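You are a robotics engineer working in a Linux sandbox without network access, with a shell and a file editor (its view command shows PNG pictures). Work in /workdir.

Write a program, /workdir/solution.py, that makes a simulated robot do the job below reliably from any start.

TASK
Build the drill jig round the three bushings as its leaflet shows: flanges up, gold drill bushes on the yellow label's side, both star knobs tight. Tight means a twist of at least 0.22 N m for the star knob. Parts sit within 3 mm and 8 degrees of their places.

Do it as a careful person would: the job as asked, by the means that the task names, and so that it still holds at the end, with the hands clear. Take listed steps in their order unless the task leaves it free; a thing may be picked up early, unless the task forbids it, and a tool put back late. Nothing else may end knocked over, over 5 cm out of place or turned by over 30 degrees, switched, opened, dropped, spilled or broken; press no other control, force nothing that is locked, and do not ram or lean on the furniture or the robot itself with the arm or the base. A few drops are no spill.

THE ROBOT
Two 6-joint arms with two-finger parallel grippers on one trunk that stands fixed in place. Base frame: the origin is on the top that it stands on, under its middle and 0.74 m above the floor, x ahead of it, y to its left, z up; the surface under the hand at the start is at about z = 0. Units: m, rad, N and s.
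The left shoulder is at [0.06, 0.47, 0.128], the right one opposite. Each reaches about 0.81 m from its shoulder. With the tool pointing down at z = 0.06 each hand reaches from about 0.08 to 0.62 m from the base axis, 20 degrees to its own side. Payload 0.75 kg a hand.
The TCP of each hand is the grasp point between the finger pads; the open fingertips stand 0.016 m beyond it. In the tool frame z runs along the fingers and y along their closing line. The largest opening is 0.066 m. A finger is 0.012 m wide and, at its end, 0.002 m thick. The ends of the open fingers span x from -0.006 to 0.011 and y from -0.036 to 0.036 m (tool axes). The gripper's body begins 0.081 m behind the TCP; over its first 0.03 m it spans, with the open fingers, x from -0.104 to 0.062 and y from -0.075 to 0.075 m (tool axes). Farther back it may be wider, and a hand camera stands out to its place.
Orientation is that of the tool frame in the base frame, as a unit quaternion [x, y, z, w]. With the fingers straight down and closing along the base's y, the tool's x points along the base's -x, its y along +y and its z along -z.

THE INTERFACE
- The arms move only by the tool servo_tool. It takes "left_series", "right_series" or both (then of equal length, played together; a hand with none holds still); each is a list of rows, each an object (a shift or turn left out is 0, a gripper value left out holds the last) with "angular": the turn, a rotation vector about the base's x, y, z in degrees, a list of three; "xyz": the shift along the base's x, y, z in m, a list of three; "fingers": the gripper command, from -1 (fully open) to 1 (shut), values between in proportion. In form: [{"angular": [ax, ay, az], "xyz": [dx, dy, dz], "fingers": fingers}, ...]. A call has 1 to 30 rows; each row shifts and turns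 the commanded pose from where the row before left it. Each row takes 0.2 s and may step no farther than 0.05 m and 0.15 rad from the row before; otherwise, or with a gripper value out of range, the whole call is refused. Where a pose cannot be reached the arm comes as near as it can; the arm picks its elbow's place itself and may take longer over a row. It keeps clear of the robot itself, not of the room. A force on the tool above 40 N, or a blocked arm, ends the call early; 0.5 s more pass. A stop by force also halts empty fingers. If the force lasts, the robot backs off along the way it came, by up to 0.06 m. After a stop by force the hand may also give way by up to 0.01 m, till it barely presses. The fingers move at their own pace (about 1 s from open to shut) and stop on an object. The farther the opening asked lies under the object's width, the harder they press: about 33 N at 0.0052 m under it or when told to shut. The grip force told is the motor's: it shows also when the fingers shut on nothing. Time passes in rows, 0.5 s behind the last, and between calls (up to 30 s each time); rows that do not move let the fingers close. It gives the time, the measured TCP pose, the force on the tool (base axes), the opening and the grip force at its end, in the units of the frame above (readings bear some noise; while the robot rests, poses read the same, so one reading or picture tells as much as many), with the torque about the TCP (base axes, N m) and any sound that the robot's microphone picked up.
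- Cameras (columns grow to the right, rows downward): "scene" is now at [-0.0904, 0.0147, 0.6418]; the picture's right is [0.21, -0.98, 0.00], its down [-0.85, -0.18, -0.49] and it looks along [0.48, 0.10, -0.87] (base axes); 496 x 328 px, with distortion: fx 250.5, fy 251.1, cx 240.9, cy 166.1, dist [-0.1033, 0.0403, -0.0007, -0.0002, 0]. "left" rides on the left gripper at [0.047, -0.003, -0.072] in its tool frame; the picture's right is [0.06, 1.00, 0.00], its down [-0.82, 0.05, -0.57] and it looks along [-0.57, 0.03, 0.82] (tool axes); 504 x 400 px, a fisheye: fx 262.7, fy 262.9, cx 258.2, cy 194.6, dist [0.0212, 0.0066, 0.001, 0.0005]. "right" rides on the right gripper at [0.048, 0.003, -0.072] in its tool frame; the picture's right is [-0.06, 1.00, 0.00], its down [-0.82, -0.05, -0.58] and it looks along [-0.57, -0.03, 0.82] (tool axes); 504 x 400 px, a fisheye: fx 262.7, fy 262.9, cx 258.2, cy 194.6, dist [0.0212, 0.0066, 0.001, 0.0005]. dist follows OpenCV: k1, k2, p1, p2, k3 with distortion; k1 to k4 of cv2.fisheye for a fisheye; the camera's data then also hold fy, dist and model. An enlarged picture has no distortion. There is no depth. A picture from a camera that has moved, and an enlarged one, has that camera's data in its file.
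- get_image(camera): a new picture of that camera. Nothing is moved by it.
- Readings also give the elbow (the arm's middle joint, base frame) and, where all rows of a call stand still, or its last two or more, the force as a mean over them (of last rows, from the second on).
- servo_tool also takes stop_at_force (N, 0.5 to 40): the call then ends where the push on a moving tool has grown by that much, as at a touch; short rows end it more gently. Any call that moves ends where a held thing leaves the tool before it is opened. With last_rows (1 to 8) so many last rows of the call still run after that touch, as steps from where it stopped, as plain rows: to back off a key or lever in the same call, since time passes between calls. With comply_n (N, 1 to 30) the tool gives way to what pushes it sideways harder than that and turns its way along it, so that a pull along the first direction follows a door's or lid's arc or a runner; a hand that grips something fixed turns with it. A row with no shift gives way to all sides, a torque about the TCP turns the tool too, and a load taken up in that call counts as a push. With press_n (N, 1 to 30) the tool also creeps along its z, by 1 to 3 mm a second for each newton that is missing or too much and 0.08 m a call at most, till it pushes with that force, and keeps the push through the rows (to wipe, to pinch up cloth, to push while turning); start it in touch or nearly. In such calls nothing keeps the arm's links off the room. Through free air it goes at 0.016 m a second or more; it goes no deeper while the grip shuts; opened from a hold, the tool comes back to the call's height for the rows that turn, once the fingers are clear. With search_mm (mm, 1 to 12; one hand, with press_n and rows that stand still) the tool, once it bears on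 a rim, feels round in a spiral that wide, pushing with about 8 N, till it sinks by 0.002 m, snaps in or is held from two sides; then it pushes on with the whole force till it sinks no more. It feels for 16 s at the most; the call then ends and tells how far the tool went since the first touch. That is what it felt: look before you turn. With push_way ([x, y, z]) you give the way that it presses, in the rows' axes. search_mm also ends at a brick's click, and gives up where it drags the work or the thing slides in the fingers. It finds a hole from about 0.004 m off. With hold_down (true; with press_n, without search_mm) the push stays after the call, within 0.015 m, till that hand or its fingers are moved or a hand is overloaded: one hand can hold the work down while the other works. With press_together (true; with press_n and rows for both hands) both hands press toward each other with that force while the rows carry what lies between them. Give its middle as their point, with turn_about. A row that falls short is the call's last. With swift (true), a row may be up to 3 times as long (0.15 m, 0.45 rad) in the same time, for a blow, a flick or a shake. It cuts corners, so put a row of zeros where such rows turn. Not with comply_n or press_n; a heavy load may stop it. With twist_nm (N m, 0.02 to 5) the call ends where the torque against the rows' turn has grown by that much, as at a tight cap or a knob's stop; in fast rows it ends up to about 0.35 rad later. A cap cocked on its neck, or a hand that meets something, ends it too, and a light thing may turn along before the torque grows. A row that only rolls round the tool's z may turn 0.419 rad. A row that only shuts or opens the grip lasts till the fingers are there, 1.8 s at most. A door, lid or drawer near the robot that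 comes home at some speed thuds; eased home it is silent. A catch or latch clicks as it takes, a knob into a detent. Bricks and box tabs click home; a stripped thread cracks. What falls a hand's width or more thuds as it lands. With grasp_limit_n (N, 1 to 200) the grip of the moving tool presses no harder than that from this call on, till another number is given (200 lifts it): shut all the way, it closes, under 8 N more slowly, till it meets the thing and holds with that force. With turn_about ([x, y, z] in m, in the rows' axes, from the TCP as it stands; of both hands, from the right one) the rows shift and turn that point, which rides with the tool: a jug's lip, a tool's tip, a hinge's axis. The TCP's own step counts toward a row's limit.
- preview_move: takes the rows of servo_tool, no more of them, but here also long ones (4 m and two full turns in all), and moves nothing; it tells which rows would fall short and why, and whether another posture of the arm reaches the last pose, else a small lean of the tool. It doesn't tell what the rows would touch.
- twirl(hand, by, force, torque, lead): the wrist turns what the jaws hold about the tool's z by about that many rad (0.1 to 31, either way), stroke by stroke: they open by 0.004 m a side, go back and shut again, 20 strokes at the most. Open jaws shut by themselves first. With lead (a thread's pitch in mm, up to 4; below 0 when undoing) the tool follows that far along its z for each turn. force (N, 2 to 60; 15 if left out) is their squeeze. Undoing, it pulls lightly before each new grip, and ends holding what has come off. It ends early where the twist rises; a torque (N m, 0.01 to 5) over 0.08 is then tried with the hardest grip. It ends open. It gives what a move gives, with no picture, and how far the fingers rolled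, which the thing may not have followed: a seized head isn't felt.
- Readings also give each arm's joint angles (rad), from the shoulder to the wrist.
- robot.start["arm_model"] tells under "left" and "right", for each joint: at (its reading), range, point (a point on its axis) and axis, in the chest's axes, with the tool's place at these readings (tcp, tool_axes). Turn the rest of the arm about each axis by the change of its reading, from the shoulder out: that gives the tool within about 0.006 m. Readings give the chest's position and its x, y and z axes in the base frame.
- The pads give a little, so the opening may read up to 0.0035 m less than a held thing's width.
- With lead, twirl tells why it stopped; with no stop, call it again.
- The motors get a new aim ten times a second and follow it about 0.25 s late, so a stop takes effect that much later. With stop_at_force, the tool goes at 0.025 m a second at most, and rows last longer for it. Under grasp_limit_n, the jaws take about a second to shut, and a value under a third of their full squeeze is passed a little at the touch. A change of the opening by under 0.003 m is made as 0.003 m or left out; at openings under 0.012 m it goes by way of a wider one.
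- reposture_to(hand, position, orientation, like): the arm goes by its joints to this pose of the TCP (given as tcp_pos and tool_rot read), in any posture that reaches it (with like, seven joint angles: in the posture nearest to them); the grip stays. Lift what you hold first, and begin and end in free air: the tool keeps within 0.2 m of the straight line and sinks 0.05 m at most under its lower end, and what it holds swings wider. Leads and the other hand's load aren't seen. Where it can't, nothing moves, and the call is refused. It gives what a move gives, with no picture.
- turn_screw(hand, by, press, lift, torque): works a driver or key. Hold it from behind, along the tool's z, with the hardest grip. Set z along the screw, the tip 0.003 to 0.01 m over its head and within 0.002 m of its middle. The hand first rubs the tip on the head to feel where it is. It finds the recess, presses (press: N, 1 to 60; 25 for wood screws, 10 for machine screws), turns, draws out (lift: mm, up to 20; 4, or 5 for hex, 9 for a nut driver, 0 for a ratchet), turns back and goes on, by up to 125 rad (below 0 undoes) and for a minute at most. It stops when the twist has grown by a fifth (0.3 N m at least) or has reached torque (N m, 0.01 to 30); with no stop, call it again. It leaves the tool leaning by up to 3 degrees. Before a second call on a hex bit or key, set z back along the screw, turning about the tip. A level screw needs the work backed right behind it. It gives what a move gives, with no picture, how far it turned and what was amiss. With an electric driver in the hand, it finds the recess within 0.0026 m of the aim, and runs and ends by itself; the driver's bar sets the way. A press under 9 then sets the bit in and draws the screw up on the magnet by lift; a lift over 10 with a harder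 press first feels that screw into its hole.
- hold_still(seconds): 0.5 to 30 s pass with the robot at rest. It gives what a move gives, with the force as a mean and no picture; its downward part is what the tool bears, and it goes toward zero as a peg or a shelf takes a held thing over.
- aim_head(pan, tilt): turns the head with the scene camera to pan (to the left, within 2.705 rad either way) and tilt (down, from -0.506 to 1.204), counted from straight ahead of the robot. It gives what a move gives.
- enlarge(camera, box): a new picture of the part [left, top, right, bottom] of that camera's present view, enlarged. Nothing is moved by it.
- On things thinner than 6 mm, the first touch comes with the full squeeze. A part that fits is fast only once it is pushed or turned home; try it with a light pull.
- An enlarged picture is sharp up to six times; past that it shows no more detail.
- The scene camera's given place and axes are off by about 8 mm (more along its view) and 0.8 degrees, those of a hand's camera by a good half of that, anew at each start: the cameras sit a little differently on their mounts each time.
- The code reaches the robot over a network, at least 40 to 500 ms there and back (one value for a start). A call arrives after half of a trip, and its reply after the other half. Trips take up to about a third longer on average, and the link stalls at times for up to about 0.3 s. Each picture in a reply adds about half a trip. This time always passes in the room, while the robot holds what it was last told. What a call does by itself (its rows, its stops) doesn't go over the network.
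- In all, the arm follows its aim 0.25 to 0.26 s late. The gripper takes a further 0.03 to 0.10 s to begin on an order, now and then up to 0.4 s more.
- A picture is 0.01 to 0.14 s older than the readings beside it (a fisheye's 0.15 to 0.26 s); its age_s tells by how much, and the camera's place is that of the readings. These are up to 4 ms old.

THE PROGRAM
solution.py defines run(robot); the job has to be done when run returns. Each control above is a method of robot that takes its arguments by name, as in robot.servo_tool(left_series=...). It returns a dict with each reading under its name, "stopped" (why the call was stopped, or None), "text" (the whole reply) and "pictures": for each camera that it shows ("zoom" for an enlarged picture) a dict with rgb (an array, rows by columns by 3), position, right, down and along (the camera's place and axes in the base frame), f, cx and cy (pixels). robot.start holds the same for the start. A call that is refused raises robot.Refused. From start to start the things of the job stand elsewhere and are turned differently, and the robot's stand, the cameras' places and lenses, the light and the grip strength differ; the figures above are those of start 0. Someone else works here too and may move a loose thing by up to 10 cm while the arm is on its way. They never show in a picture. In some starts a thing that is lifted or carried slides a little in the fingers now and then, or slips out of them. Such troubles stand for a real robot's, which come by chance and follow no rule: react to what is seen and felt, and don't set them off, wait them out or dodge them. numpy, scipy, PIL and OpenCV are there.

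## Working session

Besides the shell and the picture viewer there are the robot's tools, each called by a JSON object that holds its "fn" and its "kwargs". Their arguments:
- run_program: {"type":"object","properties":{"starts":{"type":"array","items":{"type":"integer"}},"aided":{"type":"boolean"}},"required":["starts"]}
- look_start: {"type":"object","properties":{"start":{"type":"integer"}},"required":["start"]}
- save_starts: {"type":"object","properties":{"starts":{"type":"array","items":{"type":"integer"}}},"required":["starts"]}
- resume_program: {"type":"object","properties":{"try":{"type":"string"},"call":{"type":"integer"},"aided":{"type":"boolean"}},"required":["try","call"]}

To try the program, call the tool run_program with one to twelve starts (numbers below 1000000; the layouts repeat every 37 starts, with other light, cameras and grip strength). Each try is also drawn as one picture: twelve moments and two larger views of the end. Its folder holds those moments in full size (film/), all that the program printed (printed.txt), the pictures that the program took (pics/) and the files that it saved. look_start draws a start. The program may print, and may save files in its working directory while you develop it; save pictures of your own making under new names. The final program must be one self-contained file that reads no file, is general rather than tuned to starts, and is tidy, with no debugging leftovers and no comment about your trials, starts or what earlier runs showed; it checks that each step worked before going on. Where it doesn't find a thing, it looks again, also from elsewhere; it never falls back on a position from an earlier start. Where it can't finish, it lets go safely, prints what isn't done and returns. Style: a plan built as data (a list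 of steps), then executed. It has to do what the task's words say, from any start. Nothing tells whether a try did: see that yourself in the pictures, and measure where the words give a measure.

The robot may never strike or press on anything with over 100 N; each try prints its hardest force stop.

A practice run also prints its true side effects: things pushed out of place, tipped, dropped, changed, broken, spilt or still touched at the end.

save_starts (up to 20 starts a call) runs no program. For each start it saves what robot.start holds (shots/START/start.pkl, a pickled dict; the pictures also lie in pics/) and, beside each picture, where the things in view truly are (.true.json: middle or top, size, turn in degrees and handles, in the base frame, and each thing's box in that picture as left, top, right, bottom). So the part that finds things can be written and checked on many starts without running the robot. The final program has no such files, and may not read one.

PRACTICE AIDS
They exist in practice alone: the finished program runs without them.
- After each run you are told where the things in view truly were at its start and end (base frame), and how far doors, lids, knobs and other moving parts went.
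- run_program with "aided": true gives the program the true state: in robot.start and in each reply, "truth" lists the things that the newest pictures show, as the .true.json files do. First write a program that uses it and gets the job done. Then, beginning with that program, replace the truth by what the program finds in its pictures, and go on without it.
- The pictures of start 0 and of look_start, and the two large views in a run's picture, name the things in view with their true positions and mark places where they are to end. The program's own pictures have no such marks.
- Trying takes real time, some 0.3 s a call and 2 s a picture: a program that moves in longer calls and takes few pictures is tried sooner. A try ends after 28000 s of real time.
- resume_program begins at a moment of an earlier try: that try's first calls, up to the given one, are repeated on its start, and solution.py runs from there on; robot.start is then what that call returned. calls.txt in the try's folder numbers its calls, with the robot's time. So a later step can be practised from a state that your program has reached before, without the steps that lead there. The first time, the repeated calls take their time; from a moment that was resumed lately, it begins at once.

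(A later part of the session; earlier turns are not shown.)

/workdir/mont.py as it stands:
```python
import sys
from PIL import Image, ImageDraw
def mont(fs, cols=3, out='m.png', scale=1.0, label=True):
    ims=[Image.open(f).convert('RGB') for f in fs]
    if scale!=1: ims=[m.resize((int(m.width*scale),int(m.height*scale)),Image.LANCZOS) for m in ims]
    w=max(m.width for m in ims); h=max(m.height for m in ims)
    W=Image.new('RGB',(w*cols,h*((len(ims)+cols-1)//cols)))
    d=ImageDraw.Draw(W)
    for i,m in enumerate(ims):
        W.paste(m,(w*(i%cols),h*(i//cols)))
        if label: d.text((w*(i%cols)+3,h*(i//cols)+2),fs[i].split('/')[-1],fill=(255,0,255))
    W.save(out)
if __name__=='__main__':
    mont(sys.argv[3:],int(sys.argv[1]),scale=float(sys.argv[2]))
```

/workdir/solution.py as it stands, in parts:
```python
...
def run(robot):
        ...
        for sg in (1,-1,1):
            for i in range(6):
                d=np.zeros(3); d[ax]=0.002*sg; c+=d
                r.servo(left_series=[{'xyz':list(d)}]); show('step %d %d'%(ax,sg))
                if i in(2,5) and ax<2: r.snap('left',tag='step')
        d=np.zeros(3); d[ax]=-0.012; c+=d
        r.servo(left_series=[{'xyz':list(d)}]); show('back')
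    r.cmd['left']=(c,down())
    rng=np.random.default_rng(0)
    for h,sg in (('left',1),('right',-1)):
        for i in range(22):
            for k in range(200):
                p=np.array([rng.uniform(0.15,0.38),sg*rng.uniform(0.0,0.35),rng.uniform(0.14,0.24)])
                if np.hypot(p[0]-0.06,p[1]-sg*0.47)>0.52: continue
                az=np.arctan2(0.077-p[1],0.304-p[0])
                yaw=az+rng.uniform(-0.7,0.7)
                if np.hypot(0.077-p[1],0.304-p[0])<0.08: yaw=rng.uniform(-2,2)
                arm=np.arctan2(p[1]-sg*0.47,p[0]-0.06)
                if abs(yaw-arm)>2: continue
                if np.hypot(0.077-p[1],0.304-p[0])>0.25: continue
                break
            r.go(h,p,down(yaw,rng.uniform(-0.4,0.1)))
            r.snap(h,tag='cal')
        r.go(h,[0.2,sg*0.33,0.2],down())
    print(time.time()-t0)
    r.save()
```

```bash
cd /workdir; head -66 runs/005_start1/printed.txt | cut -c1-170 | sed 's/pos \[[^]]*\]//' | awk 'NR<30 || NR>46'
```

```text
go right [ 0.2  -0.33  0.2 ] err [0.6 2.1 5. ] [0.1146 0.1146 0.1146] F [1.9, 3.4, 1.9] w 0.0661
go left [0.3  0.12 0.14] err [-0.8  1.6 -7.6] [ 1.2604  0.8021 -0.1146] F [3.3, -6.1, 0.2] w 0.0661
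hold t 5.1 pos-cmd [-1.2  2.  -8.1]  [4.2, -6.6, 1.1] [0.97, 0.264, 0.0, 1.545, 0.0, 1.36, 0.967]
hold t 5.9 pos-cmd [-1.3  2.1 -8.1]  [4.4, -5.9, 0.0] [0.97, 0.264, 0.0, 1.545, 0.0, 1.36, 0.967]
hold t 6.7 pos-cmd [-1.6  2.  -7.9]  [3.9, -5.4, 0.8] [0.97, 0.262, 0.0, 1.546, 0.0, 1.36, 0.967]
hold t 7.6 pos-cmd [-1.7  2.  -7.9]  [3.8, -4.6, 0.7] [0.97, 0.262, 0.0, 1.546, 0.0, 1.36, 0.969]
hold t 8.4 pos-cmd [-1.8  2.1 -7.8]  [2.6, -4.8, -0.5] [0.97, 0.262, 0.0, 1.546, 0.0, 1.358, 0.969]
hold t 9.2 pos-cmd [-1.9  2.1 -7.7]  [4.4, -4.5, -0.1] [0.97, 0.26, 0.0, 1.548, 0.0, 1.358, 0.969]
still t 14.9 pos-cmd [-2.1  2.4 -7.2]  [2.4, -3.2, 0.0] [0.97, 0.258, 0.0, 1.55, 0.0, 1.358, 0.969]
step 0 1 t 15.9 pos-cmd [-3.8  2.5 -7. ]  [-0.2, -0.1, -1.1] [0.97, 0.258, 0.0, 1.55, 0.0, 1.358, 0.969]
step 0 1 t 16.8 pos-cmd [-4.2  3.7 -6.6]  [-1.8, 1.1, -2.1] [0.965, 0.257, 0.0, 1.548, 0.0, 1.358, 0.965]
step 0 1 t 17.6 pos-cmd [-4.1  3.4 -5. ]  [-1.9, 2.6, -2.7] [0.962, 0.257, 0.0, 1.543, 0.0, 1.358, 0.962]
step 0 1 t 18.6 pos-cmd [-3.4  3.1 -1.9]  [-2.2, 2.5, -2.5] [0.956, 0.257, 0.0, 1.534, 0.0, 1.363, 0.956]
step 0 1 t 19.4 pos-cmd [-3.4  2.8 -0.1]  [-2.1, 3.7, -2.1] [0.955, 0.257, 0.0, 1.527, 0.0, 1.363, 0.953]
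step 0 1 t 20.3 pos-cmd [-3.2  3.3  1.2]  [-3.4, 3.8, -2.7] [0.949, 0.257, 0.0, 1.522, 0.0, 1.365, 0.948]
step 0 -1 t 21.3 pos-cmd [-0.7  3.3  1.6]  [1.1, -0.7, 0.2] [0.948, 0.257, 0.0, 1.52, 0.0, 1.367, 0.946]
step 0 -1 t 22.1 pos-cmd [0.2 2.4 1.5]  [1.9, -0.9, 1.4] [0.951, 0.257, 0.0, 1.52, 0.0, 1.367, 0.948]
step 0 -1 t 23.0 pos-cmd [1.2 2.9 0.8]  [2.8, -2.8, 2.1] [0.953, 0.257, 0.0, 1.524, 0.0, 1.367, 0.951]
step 0 -1 t 24.0 pos-cmd [ 0.9  2.8 -0.8]  [2.4, -3.0, 0.8] [0.956, 0.257, 0.0, 1.529, 0.0, 1.367, 0.955]
step 0 -1 t 24.8 pos-cmd [ 0.3  2.3 -1.8]  [3.3, -4.4, 1.7] [0.963, 0.257, 0.0, 1.534, 0.0, 1.365, 0.962]
step 0 -1 t 25.7 pos-cmd [ 0.2  2.1 -3.2]  [3.4, -3.8, 1.0] [0.967, 0.257, 0.0, 1.538, 0.0, 1.365, 0.965]
step 0 1 t 26.7 pos-cmd [-1.9  2.2 -3.2]  [2.1, -4.0, 0.4] [0.967, 0.257, 0.0, 1.539, 0.0, 1.365, 0.965]
step 0 1 t 27.5 pos-cmd [-2.8  2.8 -3. ]  [1.3, -2.1, 0.0] [0.963, 0.255, 0.0, 1.539, 0.0, 1.365, 0.963]
step 0 1 t 28.3 pos-cmd [-4.1  3.3 -2.8]  [-0.9, 1.8, -2.7] [0.962, 0.255, 0.0, 1.538, 0.0, 1.365, 0.962]
step 0 1 t 29.4 pos-cmd [-4.3  3.1 -1.2]  [-2.3, 2.5, -2.0] [0.958, 0.255, 0.0, 1.534, 0.0, 1.365, 0.958]
step 0 1 t 30.2 pos-cmd [-3.6  2.9  0.5]  [-3.6, 5.3, -2.0] [0.953, 0.255, 0.0, 1.527, 0.0, 1.365, 0.953]
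step 0 1 t 31.0 pos-cmd [-3.9  3.3  1.4]  [-3.6, 4.6, -2.3] [0.949, 0.255, 0.0, 1.524, 0.0, 1.365, 0.949]
back t 32.1 pos-cmd [ 0.3  2.5 -2.7]  [4.4, -5.3, 0.6] [0.967, 0.255, 0.0, 1.538, 0.0, 1.365, 0.965]
step 1 1 t 32.9 pos-cmd [-0.5  1.4 -3.8]  [3.2, -5.6, 1.0] [0.967, 0.255, 0.0, 1.543, 0.0, 1.365, 0.965]
back t 49.2 pos-cmd [-1.   4.9  3.8]  [-3.3, 4.8, -1.8] [0.965, 0.227, 0.0, 1.559, 0.0, 1.353, 0.963]
step 2 1 t 50.0 pos-cmd [-0.9  4.6  3.4]  [-2.7, 3.9, -1.9] [0.965, 0.227, 0.0, 1.553, 0.0, 1.358, 0.965]
step 2 1 t 50.8 pos-cmd [-1.1  4.9  2.7]  [-2.6, 4.2, -1.9] [0.965, 0.227, 0.0, 1.548, 0.0, 1.365, 0.965]
step 2 1 t 51.7 pos-cmd [-1.1  4.9  1.9]  [-3.3, 5.0, -2.0] [0.965, 0.227, 0.0, 1.543, 0.0, 1.37, 0.965]
step 2 1 t 52.5 pos-cmd [-1.1  4.7  0.9]  [-3.4, 4.5, -1.4] [0.965, 0.227, 0.0, 1.539, 0.0, 1.375, 0.965]
step 2 1 t 53.3 pos-cmd [-1.3  4.7  0.2]  [-2.0, 4.2, -2.6] [0.965, 0.227, 0.0, 1.534, 0.0, 1.382, 0.965]
step 2 1 t 54.2 pos-cmd [-1.2  4.8  0.2]  [-2.3, 3.6, -2.7] [0.965, 0.227, 0.0, 1.529, 0.0, 1.389, 0.965]
step 2 -1 t 55.0 pos-cmd [-1.2  4.7  2.4]  [-0.6, 2.1, -0.9] [0.965, 0.227, 0.0, 1.527, 0.0, 1.389, 0.965]
step 2 -1 t 55.8 pos-cmd [-1.   3.7  4.2]  [0.2, 0.0, 0.8] [0.965, 0.227, 0.0, 1.527, 0.0, 1.386, 0.965]
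step 2 -1 t 56.7 pos-cmd [0.  2.9 6.3]  [2.1, -2.1, 1.8] [0.967, 0.227, 0.0, 1.529, 0.0, 1.379, 0.965]
step 2 -1 t 57.5 pos-cmd [-0.1  2.7  7.3]  [0.7, -2.1, 2.7] [0.967, 0.227, 0.0, 1.531, 0.0, 1.375, 0.965]
step 2 -1 t 58.5 pos-cmd [0.  2.8 7.2]  [0.4, -1.1, 1.6] [0.967, 0.227, 0.0, 1.538, 0.0, 1.367, 0.965]
step 2 -1 t 59.4 pos-cmd [-0.1  2.9  7.5]  [1.1, -2.1, 2.4] [0.967, 0.227, 0.0, 1.543, 0.0, 1.36, 0.965]
step 2 1 t 60.2 pos-cmd [-0.2  2.9  5.3]  [0.6, 0.5, 1.1] [0.967, 0.227, 0.0, 1.545, 0.0, 1.36, 0.965]
step 2 1 t 61.0 pos-cmd [-0.7  3.6  3.3]  [-1.8, 2.7, -0.8] [0.967, 0.229, 0.0, 1.545, 0.0, 1.363, 0.965]
step 2 1 t 61.9 pos-cmd [-1.6  4.2  1.3]  [-1.7, 3.2, -2.2] [0.967, 0.229, 0.0, 1.543, 0.0, 1.368, 0.967]
step 2 1 t 62.7 pos-cmd [-2.   4.6  0.1]  [-2.1, 3.7, -2.7] [0.967, 0.229, 0.0, 1.541, 0.0, 1.375, 0.967]
step 2 1 t 63.5 pos-cmd [-2.1  4.9 -0.8]  [-0.7, 4.4, -3.1] [0.967, 0.229, 0.0, 1.538, 0.0, 1.381, 0.967]
step 2 1 t 64.4 pos-cmd [-2.2  4.7 -1. ]  [-2.7, 2.9, -2.9] [0.967, 0.229, 0.0, 1.531, 0.0, 1.388, 0.967]
back t 65.2 pos-cmd [-0.8  3.2  6.7]  [1.0, -1.3, 2.8] [0.967, 0.229, 0.0, 1.545, 0.0, 1.36, 0.967]
```

```bash
cd /workdir; python3 mont.py 3 1 $(ls runs/005_start1/pics/*left.png | sed -n '2p;16p;17p;18p;19p;20p')
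```

```text
(no output)
```

View /workdir/m.png

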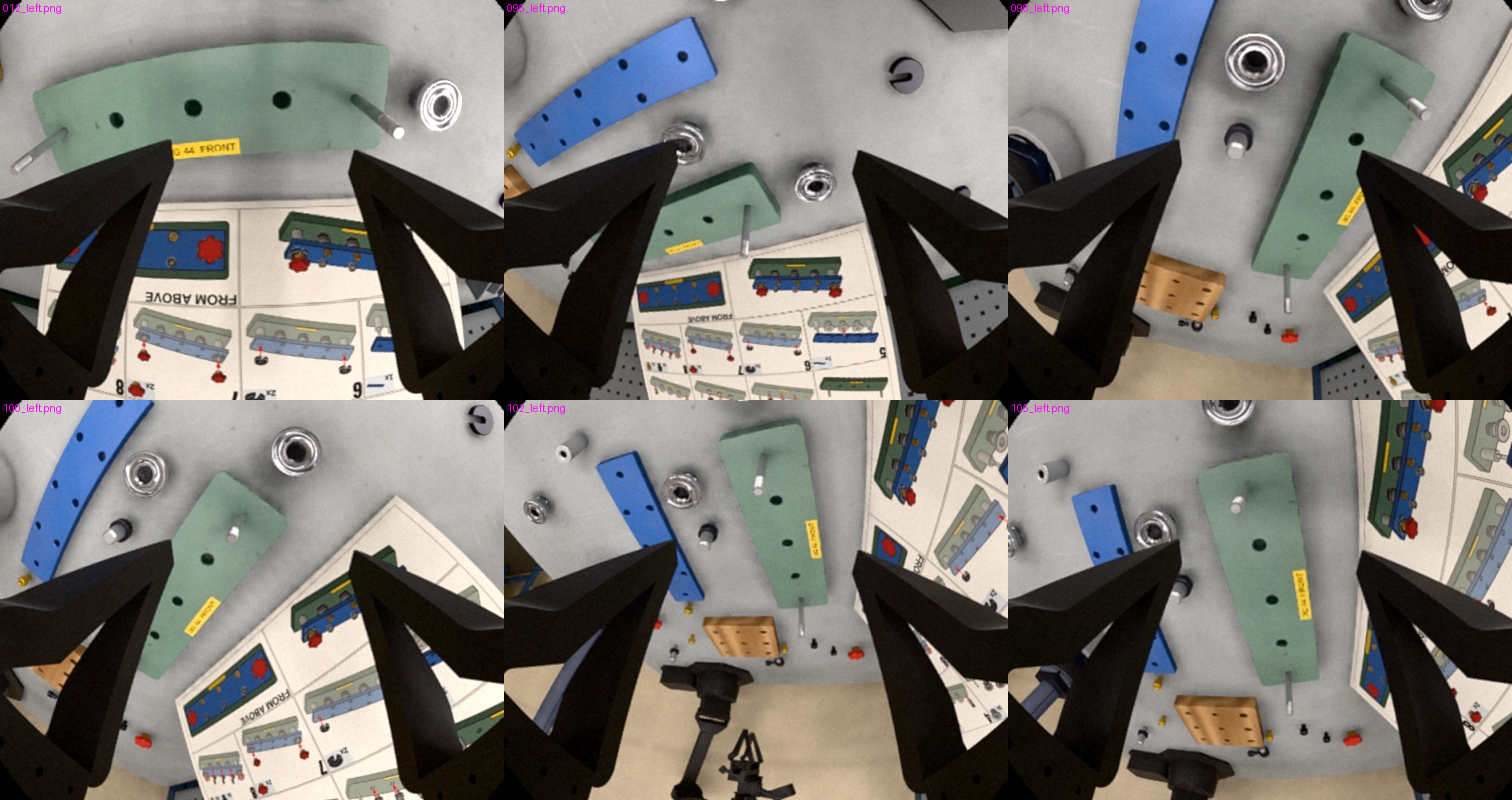

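```bash
cd /workdir; cat > dev/kin0.py <<'E'
import numpy as np, pickle
from scipy.spatial.transform import Rotation as Rot
np.set_printoptions(precision=4, suppress=True, linewidth=200)
J=[0,1,3,4,5,6]
def rv(v): return Rot.from_rotvec(v).as_matrix()
class Kin:
    def __init__(s,start,h):
        m=start['arm_model'][h]
        s.at=np.array(m['at'])[J]; s.pt=np.array(m['point'])[J]+start['chest position']; s.ax=np.array(m['axis'])[J]
        s.ax/=np.linalg.norm(s.ax,axis=1)[:,None]
        s.tcp=np.array(m['tcp'])+start['chest position']; s.M=Rot.from_matrix(np.array(m['tool_axes']).T).as_matrix()
    def fk(s,q,full=False):
        R=np.eye(3); t=np.zeros(3); P=[];A=[]
        for i in range(6):
            P.append(R@s.pt[i]+t); A.append(R@s.ax[i])
            Q=rv(s.ax[i]*(q[i]-s.at[i]))
            t=t+R@(s.pt[i]-Q@s.pt[i]); R=R@Q
        p=R@s.tcp+t; M=R@s.M
        if full: return p,M,np.array(P),np.array(A)
        return p,M
    def ik(s,p,M,q):
        q=np.array(q,float)
        for _ in range(30):
            a,B,P,A=s.fk(q,True)
            Jm=np.vstack([np.cross(A,a-P).T,A.T])
            e=np.r_[p-a,Rot.from_matrix(M@B.T).as_rotvec()]
            q+=np.linalg.solve(Jm,e)
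            if np.abs(e).max()<1e-7: break
        return q
E
cat > dev/a1.py <<'E'
import sys; sys.path.insert(0,'dev')
from kin0 import *
import re
st=pickle.load(open('shots/1/start.pkl','rb'))
L=pickle.load(open('runs/005_start1/log.pkl','rb'))
for h in ('left','right'):
    k=Kin(st,h)
    print(h,'zero pose',*k.fk(np.zeros(6),True),sep='\n')
    E=[]
    for l in L:
        if l['cam']!=h or l['tag']!='cal': continue
        s=l['state']; q=np.array(s[h+'_joint angles'])[J]
        p,M=k.fk(q); p2=np.array(s[h+'_tcp_pos']); M2=Rot.from_quat(s[h+'_tool_rot']).as_matrix()
        pc=l['pic']; C=np.c_[pc['right'],pc['down'],pc['along']]
        E.append(np.r_[(p2-p)*1000,np.degrees(Rot.from_matrix(M2@M.T).as_rotvec()),M2.T@(pc['position']-p2)*1000,np.degrees(Rot.from_matrix(M2.T@C).as_rotvec())])
    E=np.array(E); print(E.mean(0),E.std(0),sep='\n')
E
python3 dev/a1.py
```

```text
left
zero pose
[0.1193 0.4701 0.928 ]
[[ 1.      0.0007 -0.0008]
 [-0.0007  1.     -0.    ]
 [ 0.0008  0.      1.    ]]
[[0.0598 0.4701 0.0801]
 [0.0598 0.4701 0.1281]
 [0.1194 0.4701 0.4282]
 [0.1194 0.4701 0.6281]
 [0.1193 0.47   0.7281]
 [0.1194 0.4701 0.833 ]]
[[ 0.      0.     -1.    ]
 [-0.      1.      0.    ]
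 [-0.      1.     -0.    ]
 [ 0.0001  0.     -1.    ]
 [-0.0001  1.      0.    ]
 [ 0.      0.     -1.    ]]
[  0.1242  -0.1786  -0.0301   0.0055  -0.0076  -0.0119  47.5995  -2.7037 -72.4783 -28.0655 -26.4565  83.5802]
[0.2227 0.2413 0.2743 0.0508 0.0511 0.0515 0.2756 0.2509 0.1236 0.0515 0.0515 0.0392]
right
zero pose
[ 0.1194 -0.4698  0.9278]
[[ 1.     -0.0007 -0.0006]
 [ 0.0007  1.      0.    ]
 [ 0.0006 -0.      1.    ]]
[[ 0.0598 -0.4699  0.0801]
 [ 0.0598 -0.4699  0.1281]
 [ 0.1193 -0.4699  0.4281]
 [ 0.1194 -0.4699  0.6281]
 [ 0.1194 -0.4699  0.7281]
 [ 0.1194 -0.4699  0.8328]]
[[0.     0.     1.    ]
 [0.     1.     0.    ]
 [0.     1.     0.    ]
 [0.0001 0.     1.    ]
 [0.     1.     0.    ]
 [0.0002 0.     1.    ]]
[  0.3277  -0.0785  -0.1136   0.0208  -0.0092  -0.0047  47.448    3.6962 -71.1674 -26.8735 -28.4741  90.1781]
[0.2572 0.2495 0.3112 0.0608 0.0609 0.0612 0.4014 0.22   0.114  0.0481 0.0487 0.0327]
```

```bash
cd /workdir; cat > dev/vis0.py <<'E'
import numpy as np, cv2
from scipy.spatial.transform import Rotation as Rot
def rv(v): return Rot.from_rotvec(v).as_matrix()
class Pic:
    def __init__(s,d):
        s.rgb=d['rgb']; s.p=np.array(d['position']); s.C=Rot.from_matrix(np.c_[d['right'],d['down'],d['along']]).as_matrix()
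        s.f=np.array([d['f'],d.get('fy',d['f'])]); s.c=np.array([d['cx'],d['cy']]); s.model=d.get('model'); s.k=d.get('dist')
        s.log=cv2.GaussianBlur(np.log(s.rgb.astype(np.float32)+25),(0,0),0.7)
    def px(s,X):
        x=X[...,:2]; z=X[...,2:]
        if s.model=='fisheye':
            r=np.linalg.norm(x,axis=-1,keepdims=True)+1e-12; t=np.arctan2(r,z); k=s.k
            x=x/r*t*(1+k[0]*t**2+k[1]*t**4+k[2]*t**6+k[3]*t**8)
        else:
            x=x/np.maximum(z,1e-3)
            if s.model=='radial':
                k=s.k; r2=(x*x).sum(-1,keepdims=True); a,b=x[...,:1],x[...,1:]
                x=x*(1+k[0]*r2+k[1]*r2*r2)+np.concatenate([2*k[2]*a*b+k[3]*(r2+2*a*a),k[2]*(r2+2*b*b)+2*k[3]*a*b],-1)
        return x*s.f+s.c
def edges(pic,u,n,L,mask=None):
    t=np.arange(-L-1.5,L+1.6,0.5,dtype=np.float32)
    tg=np.c_[-n[:,1],n[:,0]]
    S=0
    for o in(-1,0,1):
        g=(u[:,None]+o*tg[:,None]+t[None,:,None]*n[:,None]).astype(np.float32)
        S=S+cv2.remap(pic.log,g[...,0],g[...,1],cv2.INTER_CUBIC,borderMode=cv2.BORDER_REPLICATE)/3
    D=S[:,2:]-S[:,:-2]; t=t[1:-1]
    m=D.mean(-1,keepdims=True)
    G=np.sqrt(m[...,0]**2+4*((D-m)**2).sum(-1))
    pk=(G[:,1:-1]>=G[:,:-2])&(G[:,1:-1]>G[:,2:])
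    sc=pk*np.minimum(G[:,1:-1],0.15)*np.exp(-0.5*(t[1:-1]/L)**2)
    i=sc.argmax(1)+1; r=np.arange(len(u))
    a,b,c=G[r,i-1],G[r,i],G[r,i+1]
    d=t[i]+0.25*(a-c)/np.minimum(a-2*b+c,-1e-6)
    H,W=pic.log.shape[:2]
    ok=(b>0.03)&(sc.max(1)>0)&(u[:,0]>3)&(u[:,1]>3)&(u[:,0]<W-4)&(u[:,1]<H-4)
    if mask is not None:
        ui=np.clip(np.round(u).astype(int),0,[W-1,H-1]); ok&=~mask[ui[:,1],ui[:,0]]
    return d,ok
def circ(c,r,n):
    a=(np.arange(n)+.5)*2*np.pi/n
    return np.c_[c[0]+r*np.cos(a),c[1]+r*np.sin(a),0*a+c[2]],np.c_[-np.sin(a),np.cos(a),0*a]
def line(a,b,n):
    a,b=np.array(a,float),np.array(b,float); t=(np.arange(n)+.5)/n
    return a+t[:,None]*(b-a),np.tile((b-a)/np.linalg.norm(b-a),(n,1))
E
cat > dev/a2.py <<'E'
import sys; sys.path.insert(0,'dev')
from kin0 import *
from vis0 import *
from scipy.optimize import least_squares
L=pickle.load(open('runs/005_start1/log.pkl','rb'))
names='h pitch rh stud rs a b labx laby0 laby1'.split()
G0=np.array([0.02,0.06,0.0068,0.12,0.004,0.14,0.04,0.028,-0.038,-0.026])
def model(G,eye):
    h,pitch,rh,stud,rs,a,b,lx,l0,l1=G
    E=[line([-a+.008,s*b,h],[a-.008,s*b,h],50) for s in(-1,1)]+[line([s*a,-b+.008,h],[s*a,b-.008,h],16) for s in(-1,1)]
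    E+=[circ([x,0,h],rh,16) for x in(-pitch,0,pitch)]
    for x in(-stud,stud):
        d=np.array([x-eye[0],-eye[1]]); d/=np.linalg.norm(d); n=np.array([-d[1],d[0]])*rs
        E+=[line([x+s*n[0],s*n[1],0.03],[x+s*n[0],s*n[1],0.085],12) for s in(-1,1)]
        E+=[circ([x,0,0.09],rs-0.001,8)]
    E+=[line([-lx+.003,y,h],[lx-.003,y,h],10) for y in (l1,)]+[line([s*lx,l0+.002,h],[s*lx,l1-.002,h],3) for s in(-1,1)]
    return np.vstack([e[0] for e in E]),np.vstack([e[1] for e in E])
B=rv([0,0,np.radians(97)]); b0=np.array([0.304,0.077,0])
masks={}
for h in('left','right'):
    med=np.percentile([l['pic']['rgb'].max(-1) for l in L if l['cam']==h and l['tag']=='cal'],70,axis=0)
    masks[h]=cv2.dilate((med<75).astype(np.uint8),np.ones((9,9)))>0
V=[]
for l in L:
    pic=Pic(l['pic']); V.append(dict(l=l,pic=pic,p=B.T@(pic.p-b0),C=B.T@pic.C,mask=masks[l['cam']]))
def track(v,G,Ls):
    pic=v['pic']
    for Lx in Ls:
        P,T=model(G,v['p'])
        u=pic.px((P-v['p'])@v['C']); t=pic.px((P+T*1e-4-v['p'])@v['C'])-u; n=np.c_[-t[:,1],t[:,0]]; n/=np.linalg.norm(n,axis=1)[:,None]
        d,ok=edges(pic,u,n,Lx,v['mask'])
        tgt=u+d[:,None]*n
        f=lambda x:np.r_[((pic.px((P-v['p']-x[:3])@(v['C']@rv(x[3:])))-tgt)*n).sum(1)[ok],x[:3]*100,x[3:]*10]
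        o=least_squares(f,np.zeros(6),loss='cauchy',f_scale=max(0.3,Lx/5))
        v['p']=v['p']+o.x[:3]; v['C']=v['C']@rv(o.x[3:]); v.update(tgt=tgt,n=n,ok=ok,res=o.fun[:-6],eye=v['p'].copy())
def coarse(v):
    pic=v['pic']; c=pic.rgb.astype(float)+10
    g=((c[...,1]/c[...,0]>1.12)&(c[...,1]/c[...,2]>1.03)).astype(np.float32)*2-1; g[v['mask']]=0
    xs,ys=np.meshgrid(np.arange(-.145,.146,.005),np.arange(-.0525,.053,.005))
    P=np.c_[xs.ravel(),ys.ravel(),0.02+0*xs.ravel()]; w=np.where((abs(P[:,0])<.14)&(abs(P[:,1])<.04),1,-1)
    def sc(x):
        u=pic.px((P-v['p'])@(v['C']@rv(x))).astype(np.float32)
        return (cv2.remap(g,u[None,:,0],u[None,:,1],cv2.INTER_LINEAR)[0]*w).sum()
    best=max(([a,b,c] for a in np.arange(-.12,.121,.015) for b in np.arange(-.12,.121,.015) for c in (-.06,-.03,0,.03,.06)),key=sc)
    v['C']=v['C']@rv(best)
G=G0.copy()
for v in V: coarse(v); track(v,G,[8,6,4,3,2])
from scipy.sparse import lil_matrix
for it in range(3):
    free=[0,1,2,3,4,6,7,9]
    def f(x):
        g=G.copy(); g[free]+=x[:len(free)]; out=[]
        for i,v in enumerate(V):
            y=x[len(free)+6*i:][:6]; P,T=model(g,v['eye'])
            out.append(((v['pic'].px((P-v['p']-y[:3])@(v['C']@rv(y[3:])))-v['tgt'])*v['n']).sum(1)[v['ok']])
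        return np.concatenate(out)
    S=lil_matrix((sum(v['ok'].sum() for v in V),len(free)+6*len(V))); S[:,:len(free)]=1; k=0
    for i,v in enumerate(V): m=v['ok'].sum(); S[k:k+m,len(free)+6*i:len(free)+6*i+6]=1; k+=m
    o=least_squares(f,np.zeros(S.shape[1]),jac_sparsity=S,loss='cauchy',f_scale=0.4,x_scale='jac',max_nfev=15)
    G[free]+=o.x[:len(free)]; print(dict(zip(names,np.round(G*1000,2))),np.median(abs(o.fun)))
    for i,v in enumerate(V):
        y=o.x[len(free)+6*i:][:6]; v['p']=v['p']+y[:3]; v['C']=v['C']@rv(y[3:]); track(v,G,[3,2,2])
out=[]
for i,v in enumerate(V):
    p=B@v['p']+b0; C=B@v['C']
    print(i,v['l']['cam'],v['l']['tag'],((p-v['pic'].p)*1000).round(1),np.degrees(Rot.from_matrix(C@v['pic'].C.T).as_rotvec()).round(2),v['ok'].sum(),(abs(v['res'])<.5).sum())
    out.append(dict(cam=v['l']['cam'],tag=v['l']['tag'],state=v['l']['state'],p=p,C=C,p0=v['pic'].p,C0=v['pic'].C,n=(abs(v['res'])<.5).sum()))
pickle.dump(out,open('dev/poses005.pkl','wb'))
ims=[]
for v in [V[0],V[15],V[17],V[18],V[40],V[45]]:
    im=cv2.resize(v['pic'].rgb,None,fx=2,fy=2,interpolation=cv2.INTER_CUBIC); P,T=model(G,v['p'])
    for u in v['pic'].px((P-v['p'])@v['C']): cv2.circle(im,tuple(np.round((u*2+.5)*4).astype(int)),4,(255,0,0),-1,cv2.LINE_AA,2)
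    ims.append(im[:500])
cv2.imwrite('m.png',np.vstack([np.hstack(ims[i:i+2]) for i in(0,2)])[...,::-1])
E
time python3 dev/a2.py
```

```text
{'h': np.float64(20.08), 'pitch': np.float64(61.11), 'rh': np.float64(5.77), 'stud': np.float64(119.35), 'rs': np.float64(3.77), 'a': np.float64(140.0), 'b': np.float64(39.96), 'labx': np.float64(26.75), 'laby0': np.float64(-38.0), 'laby1': np.float64(-26.12)} 0.3457972499361457
{'h': np.float64(20.09), 'pitch': np.float64(61.54), 'rh': np.float64(5.63), 'stud': np.float64(118.89), 'rs': np.float64(3.69), 'a': np.float64(140.0), 'b': np.float64(39.96), 'labx': np.float64(26.24), 'laby0': np.float64(-38.0), 'laby1': np.float64(-26.16)} 0.34174627602377194
{'h': np.float64(20.13), 'pitch': np.float64(61.93), 'rh': np.float64(5.68), 'stud': np.float64(118.43), 'rs': np.float64(3.67), 'a': np.float64(140.0), 'b': np.float64(39.97), 'labx': np.float64(25.85), 'laby0': np.float64(-38.0), 'laby1': np.float64(-26.19)} 0.32771958659740896
0 left step [-4.6 -1.1 -8.6] [-0.11 -2.1  -0.12] 217 137
1 left step [-4.5 -1.4 -8.3] [ 0.01 -2.01 -0.1 ] 220 145
2 left step [-4.5 -1.6 -8.5] [-0.03 -1.78 -0.17] 235 155
3 left step [-3.5 -1.4 -7.4] [-0.09 -1.9  -0.13] 234 152
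4 left step [-4.3 -1.4 -8.2] [-0.03 -2.05 -0.08] 220 139
5 left step [-4.7 -1.1 -8.4] [-0.08 -2.11 -0.1 ] 221 139
6 left step [-3.8 -1.6 -7.8] [ 0.02 -1.67 -0.13] 234 154
7 left step [-5.  -0.8 -9.1] [-0.2  -2.24 -0.14] 214 130
8 left step [-6.1 -1.3 -9.2] [-0.09 -2.45 -0.07] 213 134
9 left step [-5.7 -0.4 -8.9] [-0.05 -2.27 -0.11] 220 133
10 left step [-5.  -0.4 -8.4] [-0.16 -2.23 -0.09] 224 132
11 left step [-5.7 -1.8 -8. ] [-0.24 -2.54 -0.11] 218 143
12 left step [-5.9 -1.  -8.8] [-0.14 -2.49 -0.07] 211 136
13 left cal [-3.9 -2.1 -4.4] [ 0.23 -0.09 -0.22] 241 172
14 left cal [ 7.4 -1.6  9.5] [-1.22  2.76 -0.85] 117 80
15 left cal [  4.    9.6 -21.9] [-2.95 -1.31 -2.46] 210 87
16 left cal [ 6.8 -2.  -4.6] [-0.24  1.85 -0.05] 168 113
17 left cal [-11.6  -5.9  -4.2] [-0.69 -2.19 -0.22] 201 131
18 left cal [-2.8 -3.9 -3.6] [ 0.5  -0.08 -0.21] 242 165
19 left cal [  5.  -12.8 -15.4] [ 3.57 -0.03  0.49] 54 32
20 left cal [ 1.2 -2.7 -1.2] [ 0.1   0.78 -0.38] 253 179
21 left cal [-14.4  -0.2 -16.3] [-4.84 -4.16  0.01] 151 75
22 left cal [ 2.4  6.8 -8.3] [-0.53 -2.23 -0.55] 128 90
23 left cal [  5.7  14.8 -21.4] [-3.45 -3.   -2.29] 126 89
24 left cal [-14.5 -17.7 -22.7] [ 2.02 -7.6   1.26] 63 40
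25 left cal [ 26.2  15.3 -24. ] [-3.95  2.83 -1.43] 215 120
26 left cal [-5.2 -4.2 -8.2] [ 0.29 -1.39 -0.12] 150 122
27 left cal [ 4.3 -2.9 -1.8] [ 0.13  1.54 -0.25] 254 169
28 left cal [-26.2 -16.7  12.2] [-2.76 -5.69 -1.  ] 115 76
29 left cal [  4.    2.7 -19.4] [-2.82  2.28  0.63] 91 71
30 left cal [-3.3 -0.7 -7.8] [-0.08  0.51 -0.09] 247 171
31 left cal [ 26.8  23.2 -26.8] [-8.53  3.89 -2.18] 108 82
32 left cal [ 12.8 -24.3  -3.2] [ 3.63 -0.28  2.14] 101 67
33 left cal [ 19.6  -2.6 -14.3] [-0.37  2.23 -0.19] 152 103
34 left cal [ 5.  13.4 -5.4] [-2.96  0.8  -1.1 ] 233 139
35 right cal [11.3  9.1 -7.4] [ 0.53 -0.02  2.2 ] 130 106
36 right cal [  2.5  10.5 -11.1] [ 0.99 -1.55  1.94] 111 87
37 right cal [-18.8 -10.3 -15.3] [ 7.7  -6.97 -0.17] 129 75
38 right cal [ 31.4  -4.1 -24.7] [9.65 1.71 5.99] 103 69
39 right cal [  1.6 -19.2 -49.8] [14.36 -0.25  1.21] 122 69
40 right cal [51.2 14.9 11.4] [-1.39  9.42  2.18] 160 94
41 right cal [ -1.3 -29.8 -41. ] [10.83 -2.76  2.09] 167 100
42 right cal [ 7.5 21.5 -1.5] [ 0.84 -0.95  2.41] 104 84
43 right cal [22.3 18.3 31.7] [3.21 3.83 2.61] 116 86
44 right cal [ 42.4  32.4 -10.5] [5.51 8.18 2.8 ] 144 70
45 right cal [23.6 -5.  -0. ] [3.89 1.3  4.19] 140 99
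46 right cal [ 10.4 -17.5  -2.7] [9.07 1.39 1.03] 91 34
47 right cal [ 13.4 -18.3 -45.4] [11.05  2.38 -0.07] 161 84
48 right cal [ 33.  -19.4 -17.2] [13.15  4.56  5.8 ] 100 66
49 right cal [20.  43.8 -3.4] [0.72 3.23 1.95] 138 102
50 right cal [-41.6  37.4  -3.4] [  3.93 -13.1    1.85] 149 95
51 right cal [20.1 -4.4 -3.9] [8.43 1.61 4.8 ] 102 64
52 right cal [32.8 22.4 35. ] [4.82 9.57 0.41] 99 33
53 right cal [-10.3  24.4 -23.9] [ 7.13 -3.35  0.31] 116 62
54 right cal [18.6 26.4 -3.9] [1.22 2.89 2.01] 149 97
55 right cal [  3.6 -16.1 -19.6] [12.59 -0.65  1.88] 113 75
56 right cal [  2.9  -8.1 -20.5] [11.   -0.16  0.26] 116 66
real	0m28.351s
user	0m28.210s
sys	0m0.280s
```

View /workdir/m.png

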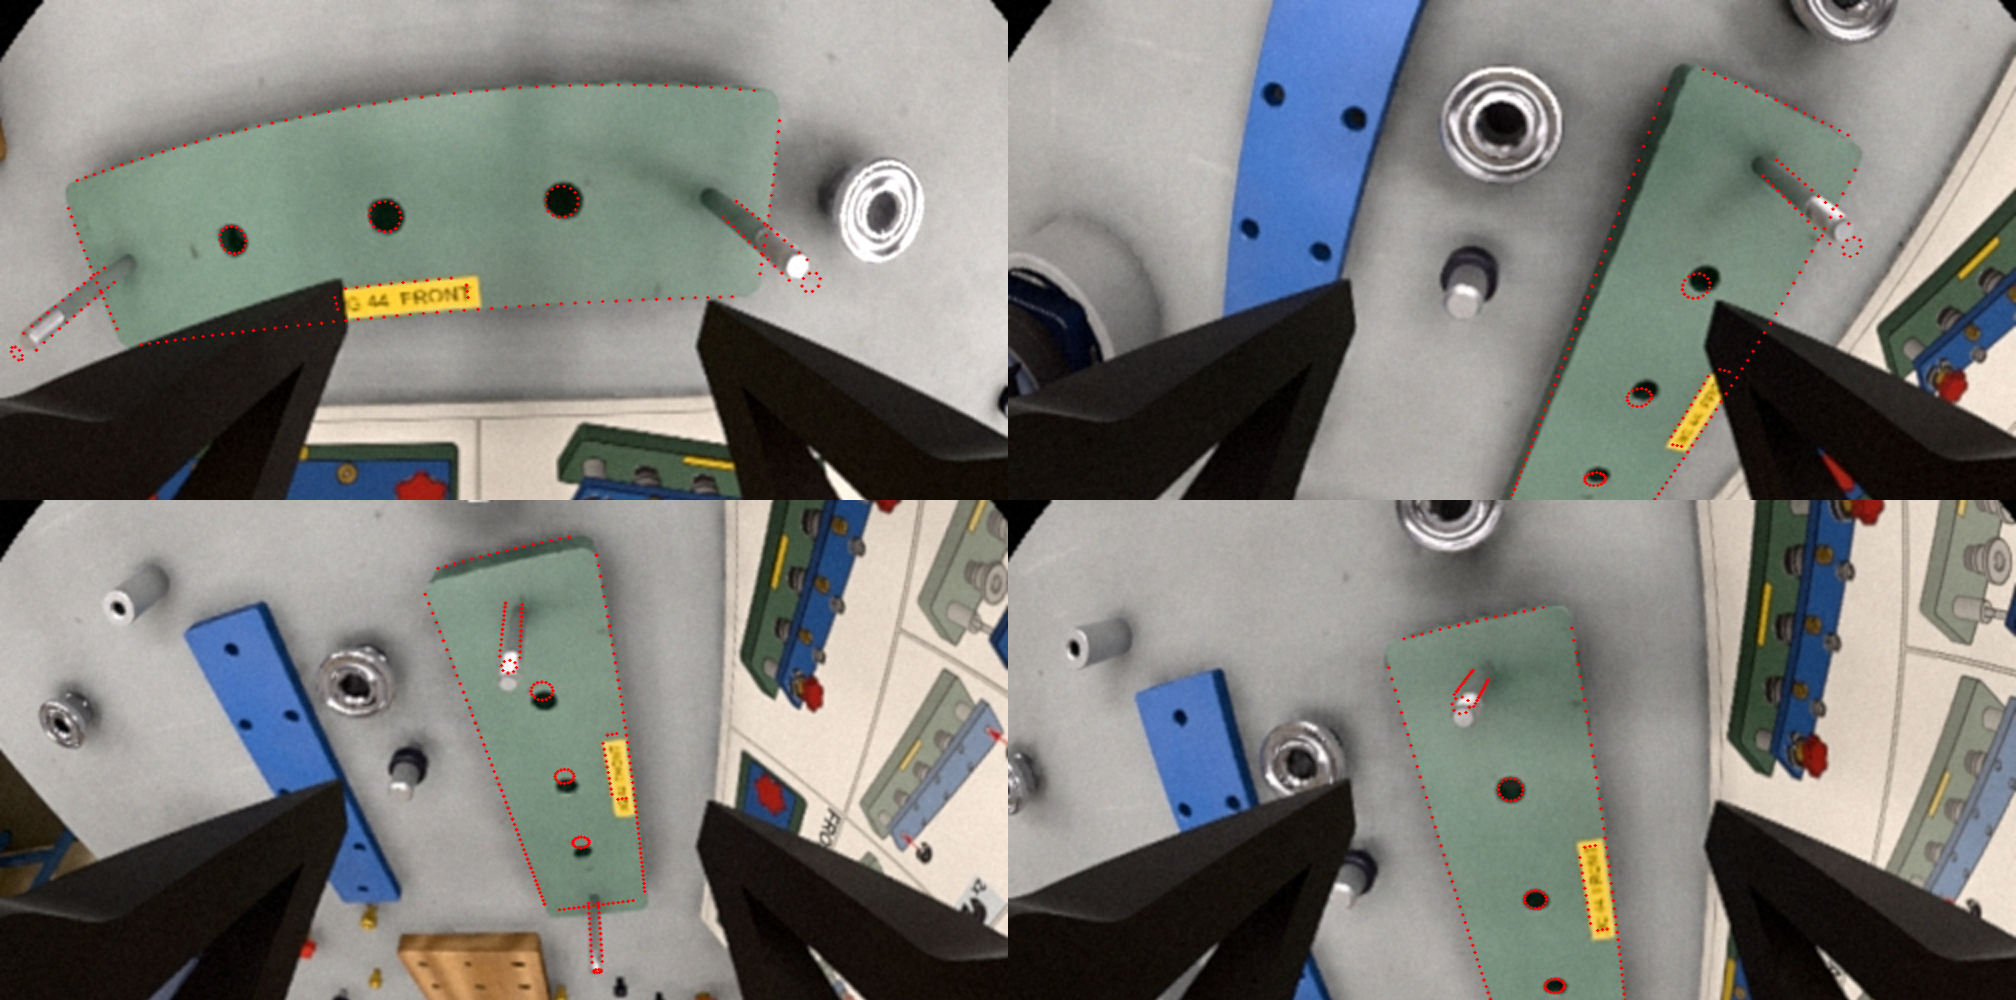

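```bash
cd /workdir; python3 - <<'E'
s=open('dev/a2.py').read()
s=s.replace("G0=np.array([0.02,0.06,0.0068,0.12,0.004,0.14,0.04,0.028,-0.038,-0.026])","G0=np.array([0.02,0.062,0.0063,0.117,0.004,0.14,0.04,0.028,-0.038,-0.026])")
s=s.replace("    E+=[circ([x,0,h],rh,16)","""    for s in(-1,1):
        if s*eye[1]>b+0.02: E.append(line([-a+.008,s*b,0.002],[a-.008,s*b,0.002],10))
    E+=[circ([x,0,h],rh,16)""")
s=s.replace("""    for s in(-1,1):
        if s*eye[1]>b+0.02: E.append(line([-a+.008,s*b,0.002],[a-.008,s*b,0.002],10))
""","")
s=s.replace("for v in V: coarse(v); track(v,G,[8,6,4,3,2])","""rng=np.random.default_rng(0)
def holes(v):
    pic=v['pic']; c=pic.rgb.astype(float)
    g=cv2.GaussianBlur(c[...,1],(0,0),0.8); bg=cv2.medianBlur(pic.rgb,21).astype(float)
    green=(bg[...,1]/(bg[...,0]+1)>1.12)&(bg[...,1]/(bg[...,2]+1)>1.03)
    m=((g<0.45*bg[...,1])&green&~v['mask']).astype(np.uint8)
    n,lab,st,ce=cv2.connectedComponentsWithStats(m)
    return np.array([ce[i] for i in range(1,n) if st[i,4]>12 and st[i,4]>0.55*st[i,2]*st[i,3]])
def init(v):
    coarse(v); pic=v['pic']; H=holes(v); P=np.array([[x,0,.02] for x in(-.062,0,.062)])
    if len(H):
        u=pic.px((P-v['p'])@v['C']); d=np.linalg.norm(u[:,None]-H[None],axis=2); ok=d.min(1)<14
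        o=least_squares(lambda x:np.r_[(pic.px((P-v['p']-x[:3])@(v['C']@rv(x[3:])))-H[d.argmin(1)])[ok].ravel(),x[:3]*100,x[3:]*30],np.zeros(6))
        v['p']=v['p']+o.x[:3]; v['C']=v['C']@rv(o.x[3:]); v['H']=(P[ok],H[d.argmin(1)][ok])
    else: v['H']=(P[:0],np.zeros((0,2)))
    best=None; p0,C0=v['p'],v['C']
    for k in range(6):
        Q=rv(rng.normal(0,0.025,3)*(k>0)); v['p']=Q@(p0-[0,0,.02])*(1+rng.normal(0,.02)*(k>0))+[0,0,.02]; v['C']=Q@C0
        track(v,G,[5,3,2,2]); sc=np.exp(-v['res']**2/.5).sum()
        if best is None or sc>best[0]: best=(sc,dict(v))
    v.update(best[1])
for v in V: init(v)""")
s=s.replace("x[:3]*100,x[3:]*10]","x[:3]*30,x[3:]*3]")
open('dev/a2.py','w').write(s)
E
time python3 dev/a2.py | sed 's/np.float64//g'
```

```text
{'h': (20.05), 'pitch': (62.09), 'rh': (5.73), 'stud': (116.4), 'rs': (3.81), 'a': (140.0), 'b': (39.95), 'labx': (29.75), 'laby0': (-38.0), 'laby1': (-26.02)} 0.273437822993427
{'h': (20.18), 'pitch': (62.08), 'rh': (5.7), 'stud': (115.95), 'rs': (3.79), 'a': (140.0), 'b': (39.89), 'labx': (29.88), 'laby0': (-38.0), 'laby1': (-26.0)} 0.2576300761067011
{'h': (20.29), 'pitch': (62.05), 'rh': (5.71), 'stud': (115.64), 'rs': (3.79), 'a': (140.0), 'b': (39.84), 'labx': (29.91), 'laby0': (-38.0), 'laby1': (-25.95)} 0.24764694952178362
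0 left step [ 0.5 -2.  -7.1] [ 0.03 -0.54 -0.14] 217 172
1 left step [ 0.4 -1.8 -7.1] [ 0.04 -0.54 -0.16] 219 176
2 left step [ 0.1 -2.  -7.5] [-0.01 -0.4  -0.2 ] 235 187
3 left step [ 1.  -1.7 -6.5] [-0.08 -0.56 -0.19] 235 191
4 left step [ 0.8 -1.8 -7. ] [-0.01 -0.51 -0.14] 218 174
5 left step [ 0.3 -1.7 -7.1] [ 0.02 -0.6  -0.16] 218 175
6 left step [ 0.9 -1.7 -6.8] [-0.01 -0.3  -0.18] 235 195
7 left step [ 0.5 -2.  -7.3] [ 0.02 -0.54 -0.15] 214 174
8 left step [-0.1 -1.9 -7.2] [ 0.02 -0.56 -0.14] 215 177
9 left step [-0.1 -1.2 -7.3] [ 0.06 -0.56 -0.14] 218 173
10 left step [ 0.7 -1.3 -6.9] [-0.02 -0.56 -0.13] 223 181
11 left step [ 0.2 -2.3 -6.2] [-0.16 -0.78 -0.16] 221 181
12 left step [-0.2 -1.7 -7.1] [-0.04 -0.74 -0.13] 215 177
13 left cal [-6.1 -1.4 -4.5] [ 0.09 -0.5  -0.15] 256 183
14 left cal [ 3.3  0.2 -7.9] [-0.68 -0.08 -0.64] 149 108
15 left cal [ 3.4 -2.3 -3.5] [-0.41  1.37 -0.31] 236 169
16 left cal [27.8  2.9 -6.8] [-1.49  6.83 -0.14] 159 105
17 left cal [-4.9 -3.4 -3.7] [ 0.09 -0.48 -0.38] 256 202
18 left cal [-3.3 -1.9 -5.7] [ 0.   -0.16 -0.19] 254 179
19 left cal [ 0.8  8.6 -5.8] [-1.66 -0.67 -0.22] 53 41
20 left cal [ 0.8 -3.3 -2.9] [-0.05  0.63 -0.34] 255 194
21 left cal [  3.  -27.4 -29. ] [-7.05  0.    0.22] 125 70
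22 left cal [ 2.2  0.3 -6. ] [ 0.32 -0.34 -0.12] 250 209
23 left cal [ 1.9 -2.1 -5.5] [-0.48  0.43 -0.34] 213 166
24 left cal [  0.5 -10.9   6.8] [-0.18 -1.24 -0.32] 52 39
25 left cal [ 4.3 -2.1 -3.2] [-0.23  0.96 -0.24] 256 177
26 left cal [ 3.8  2.6 -5.5] [-1.04  0.61 -0.34] 170 136
27 left cal [ 1.4 -3.  -4.3] [-0.05  0.91 -0.17] 254 193
28 left cal [ 44.9 -42.   10.5] [-2.75  8.77 -0.41] 150 97
29 left cal [ -4.2  48.6 -68.7] [-14.54   4.77   5.94] 86 65
30 left cal [-6.1 -2.1 -3.2] [ 0.4  -0.41 -0.27] 248 185
31 left cal [ 25.4  22.3 -28.2] [-8.42  3.46 -2.18] 107 83
32 left cal [ 4.6  0.8 -4. ] [-0.55  0.26 -0.54] 122 102
33 left cal [ 5.  -1.2 -3.8] [-0.44  0.85 -0.27] 177 134
34 left cal [ 4.4  0.6 -4.3] [-0.7   0.72 -0.35] 239 175
35 right cal [ 10.    3.8 -15.1] [ 2.17 -0.48  2.37] 133 105
36 right cal [-56.7  15.4   6.8] [  6.42 -16.14   0.31] 107 72
37 right cal [-13.6  44.6 -13.7] [ 4.13 -4.65  1.67] 143 85
38 right cal [24.4 28.4  8.2] [4.88 4.65 4.09] 139 88
39 right cal [  0.1   9.2 -44.2] [12.41  0.05  1.19] 132 76
40 right cal [ -2.4   2.7 -10.3] [ 0.81 -1.95  2.48] 200 166
41 right cal [-33.7  53.3  -6.1] [ 1.92 -8.21  2.25] 151 115
42 right cal [-29.8   8.7  -4.6] [ 1.12 -9.15  2.08] 102 73
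43 right cal [23.8 17.5 28.8] [3.61 4.07 2.63] 107 79
44 right cal [ 12.6  14.7 -29.1] [9.41 2.17 2.34] 140 76
45 right cal [-18.7   5.9  40.1] [-0.96 -3.12  1.52] 104 78
46 right cal [  6.6 -17.5  -4.1] [8.15 0.3  1.04] 104 40
47 right cal [-29.3  -6.1 -58.4] [16.59 -9.07  0.77] 112 68
48 right cal [ -8.8  63.2 -12.4] [ 1.27 -2.36  2.53] 121 106
49 right cal [ -5.  -10.3 -26.7] [12.83 -2.02  1.98] 132 72
50 right cal [-14.1  60.6  -4.8] [ 0.72 -5.02  2.45] 139 108
51 right cal [89.6 38.5 52.8] [ 1.12 18.72  2.55] 152 88
52 right cal [27.7 53.6 31.2] [0.89 7.9  2.85] 128 81
53 right cal [-9.4 63.8 -8. ] [ 0.37 -3.49  1.95] 116 103
54 right cal [18.2 21.  -4.8] [1.56 2.67 2.04] 155 112
55 right cal [ 7.4 24.1 29.5] [1.32 0.13 2.33] 108 76
56 right cal [-15.7  12.4 -21.1] [10.26 -4.69  0.99] 138 69
real	0m37.078s
user	0m36.969s
sys	0m0.328s
```

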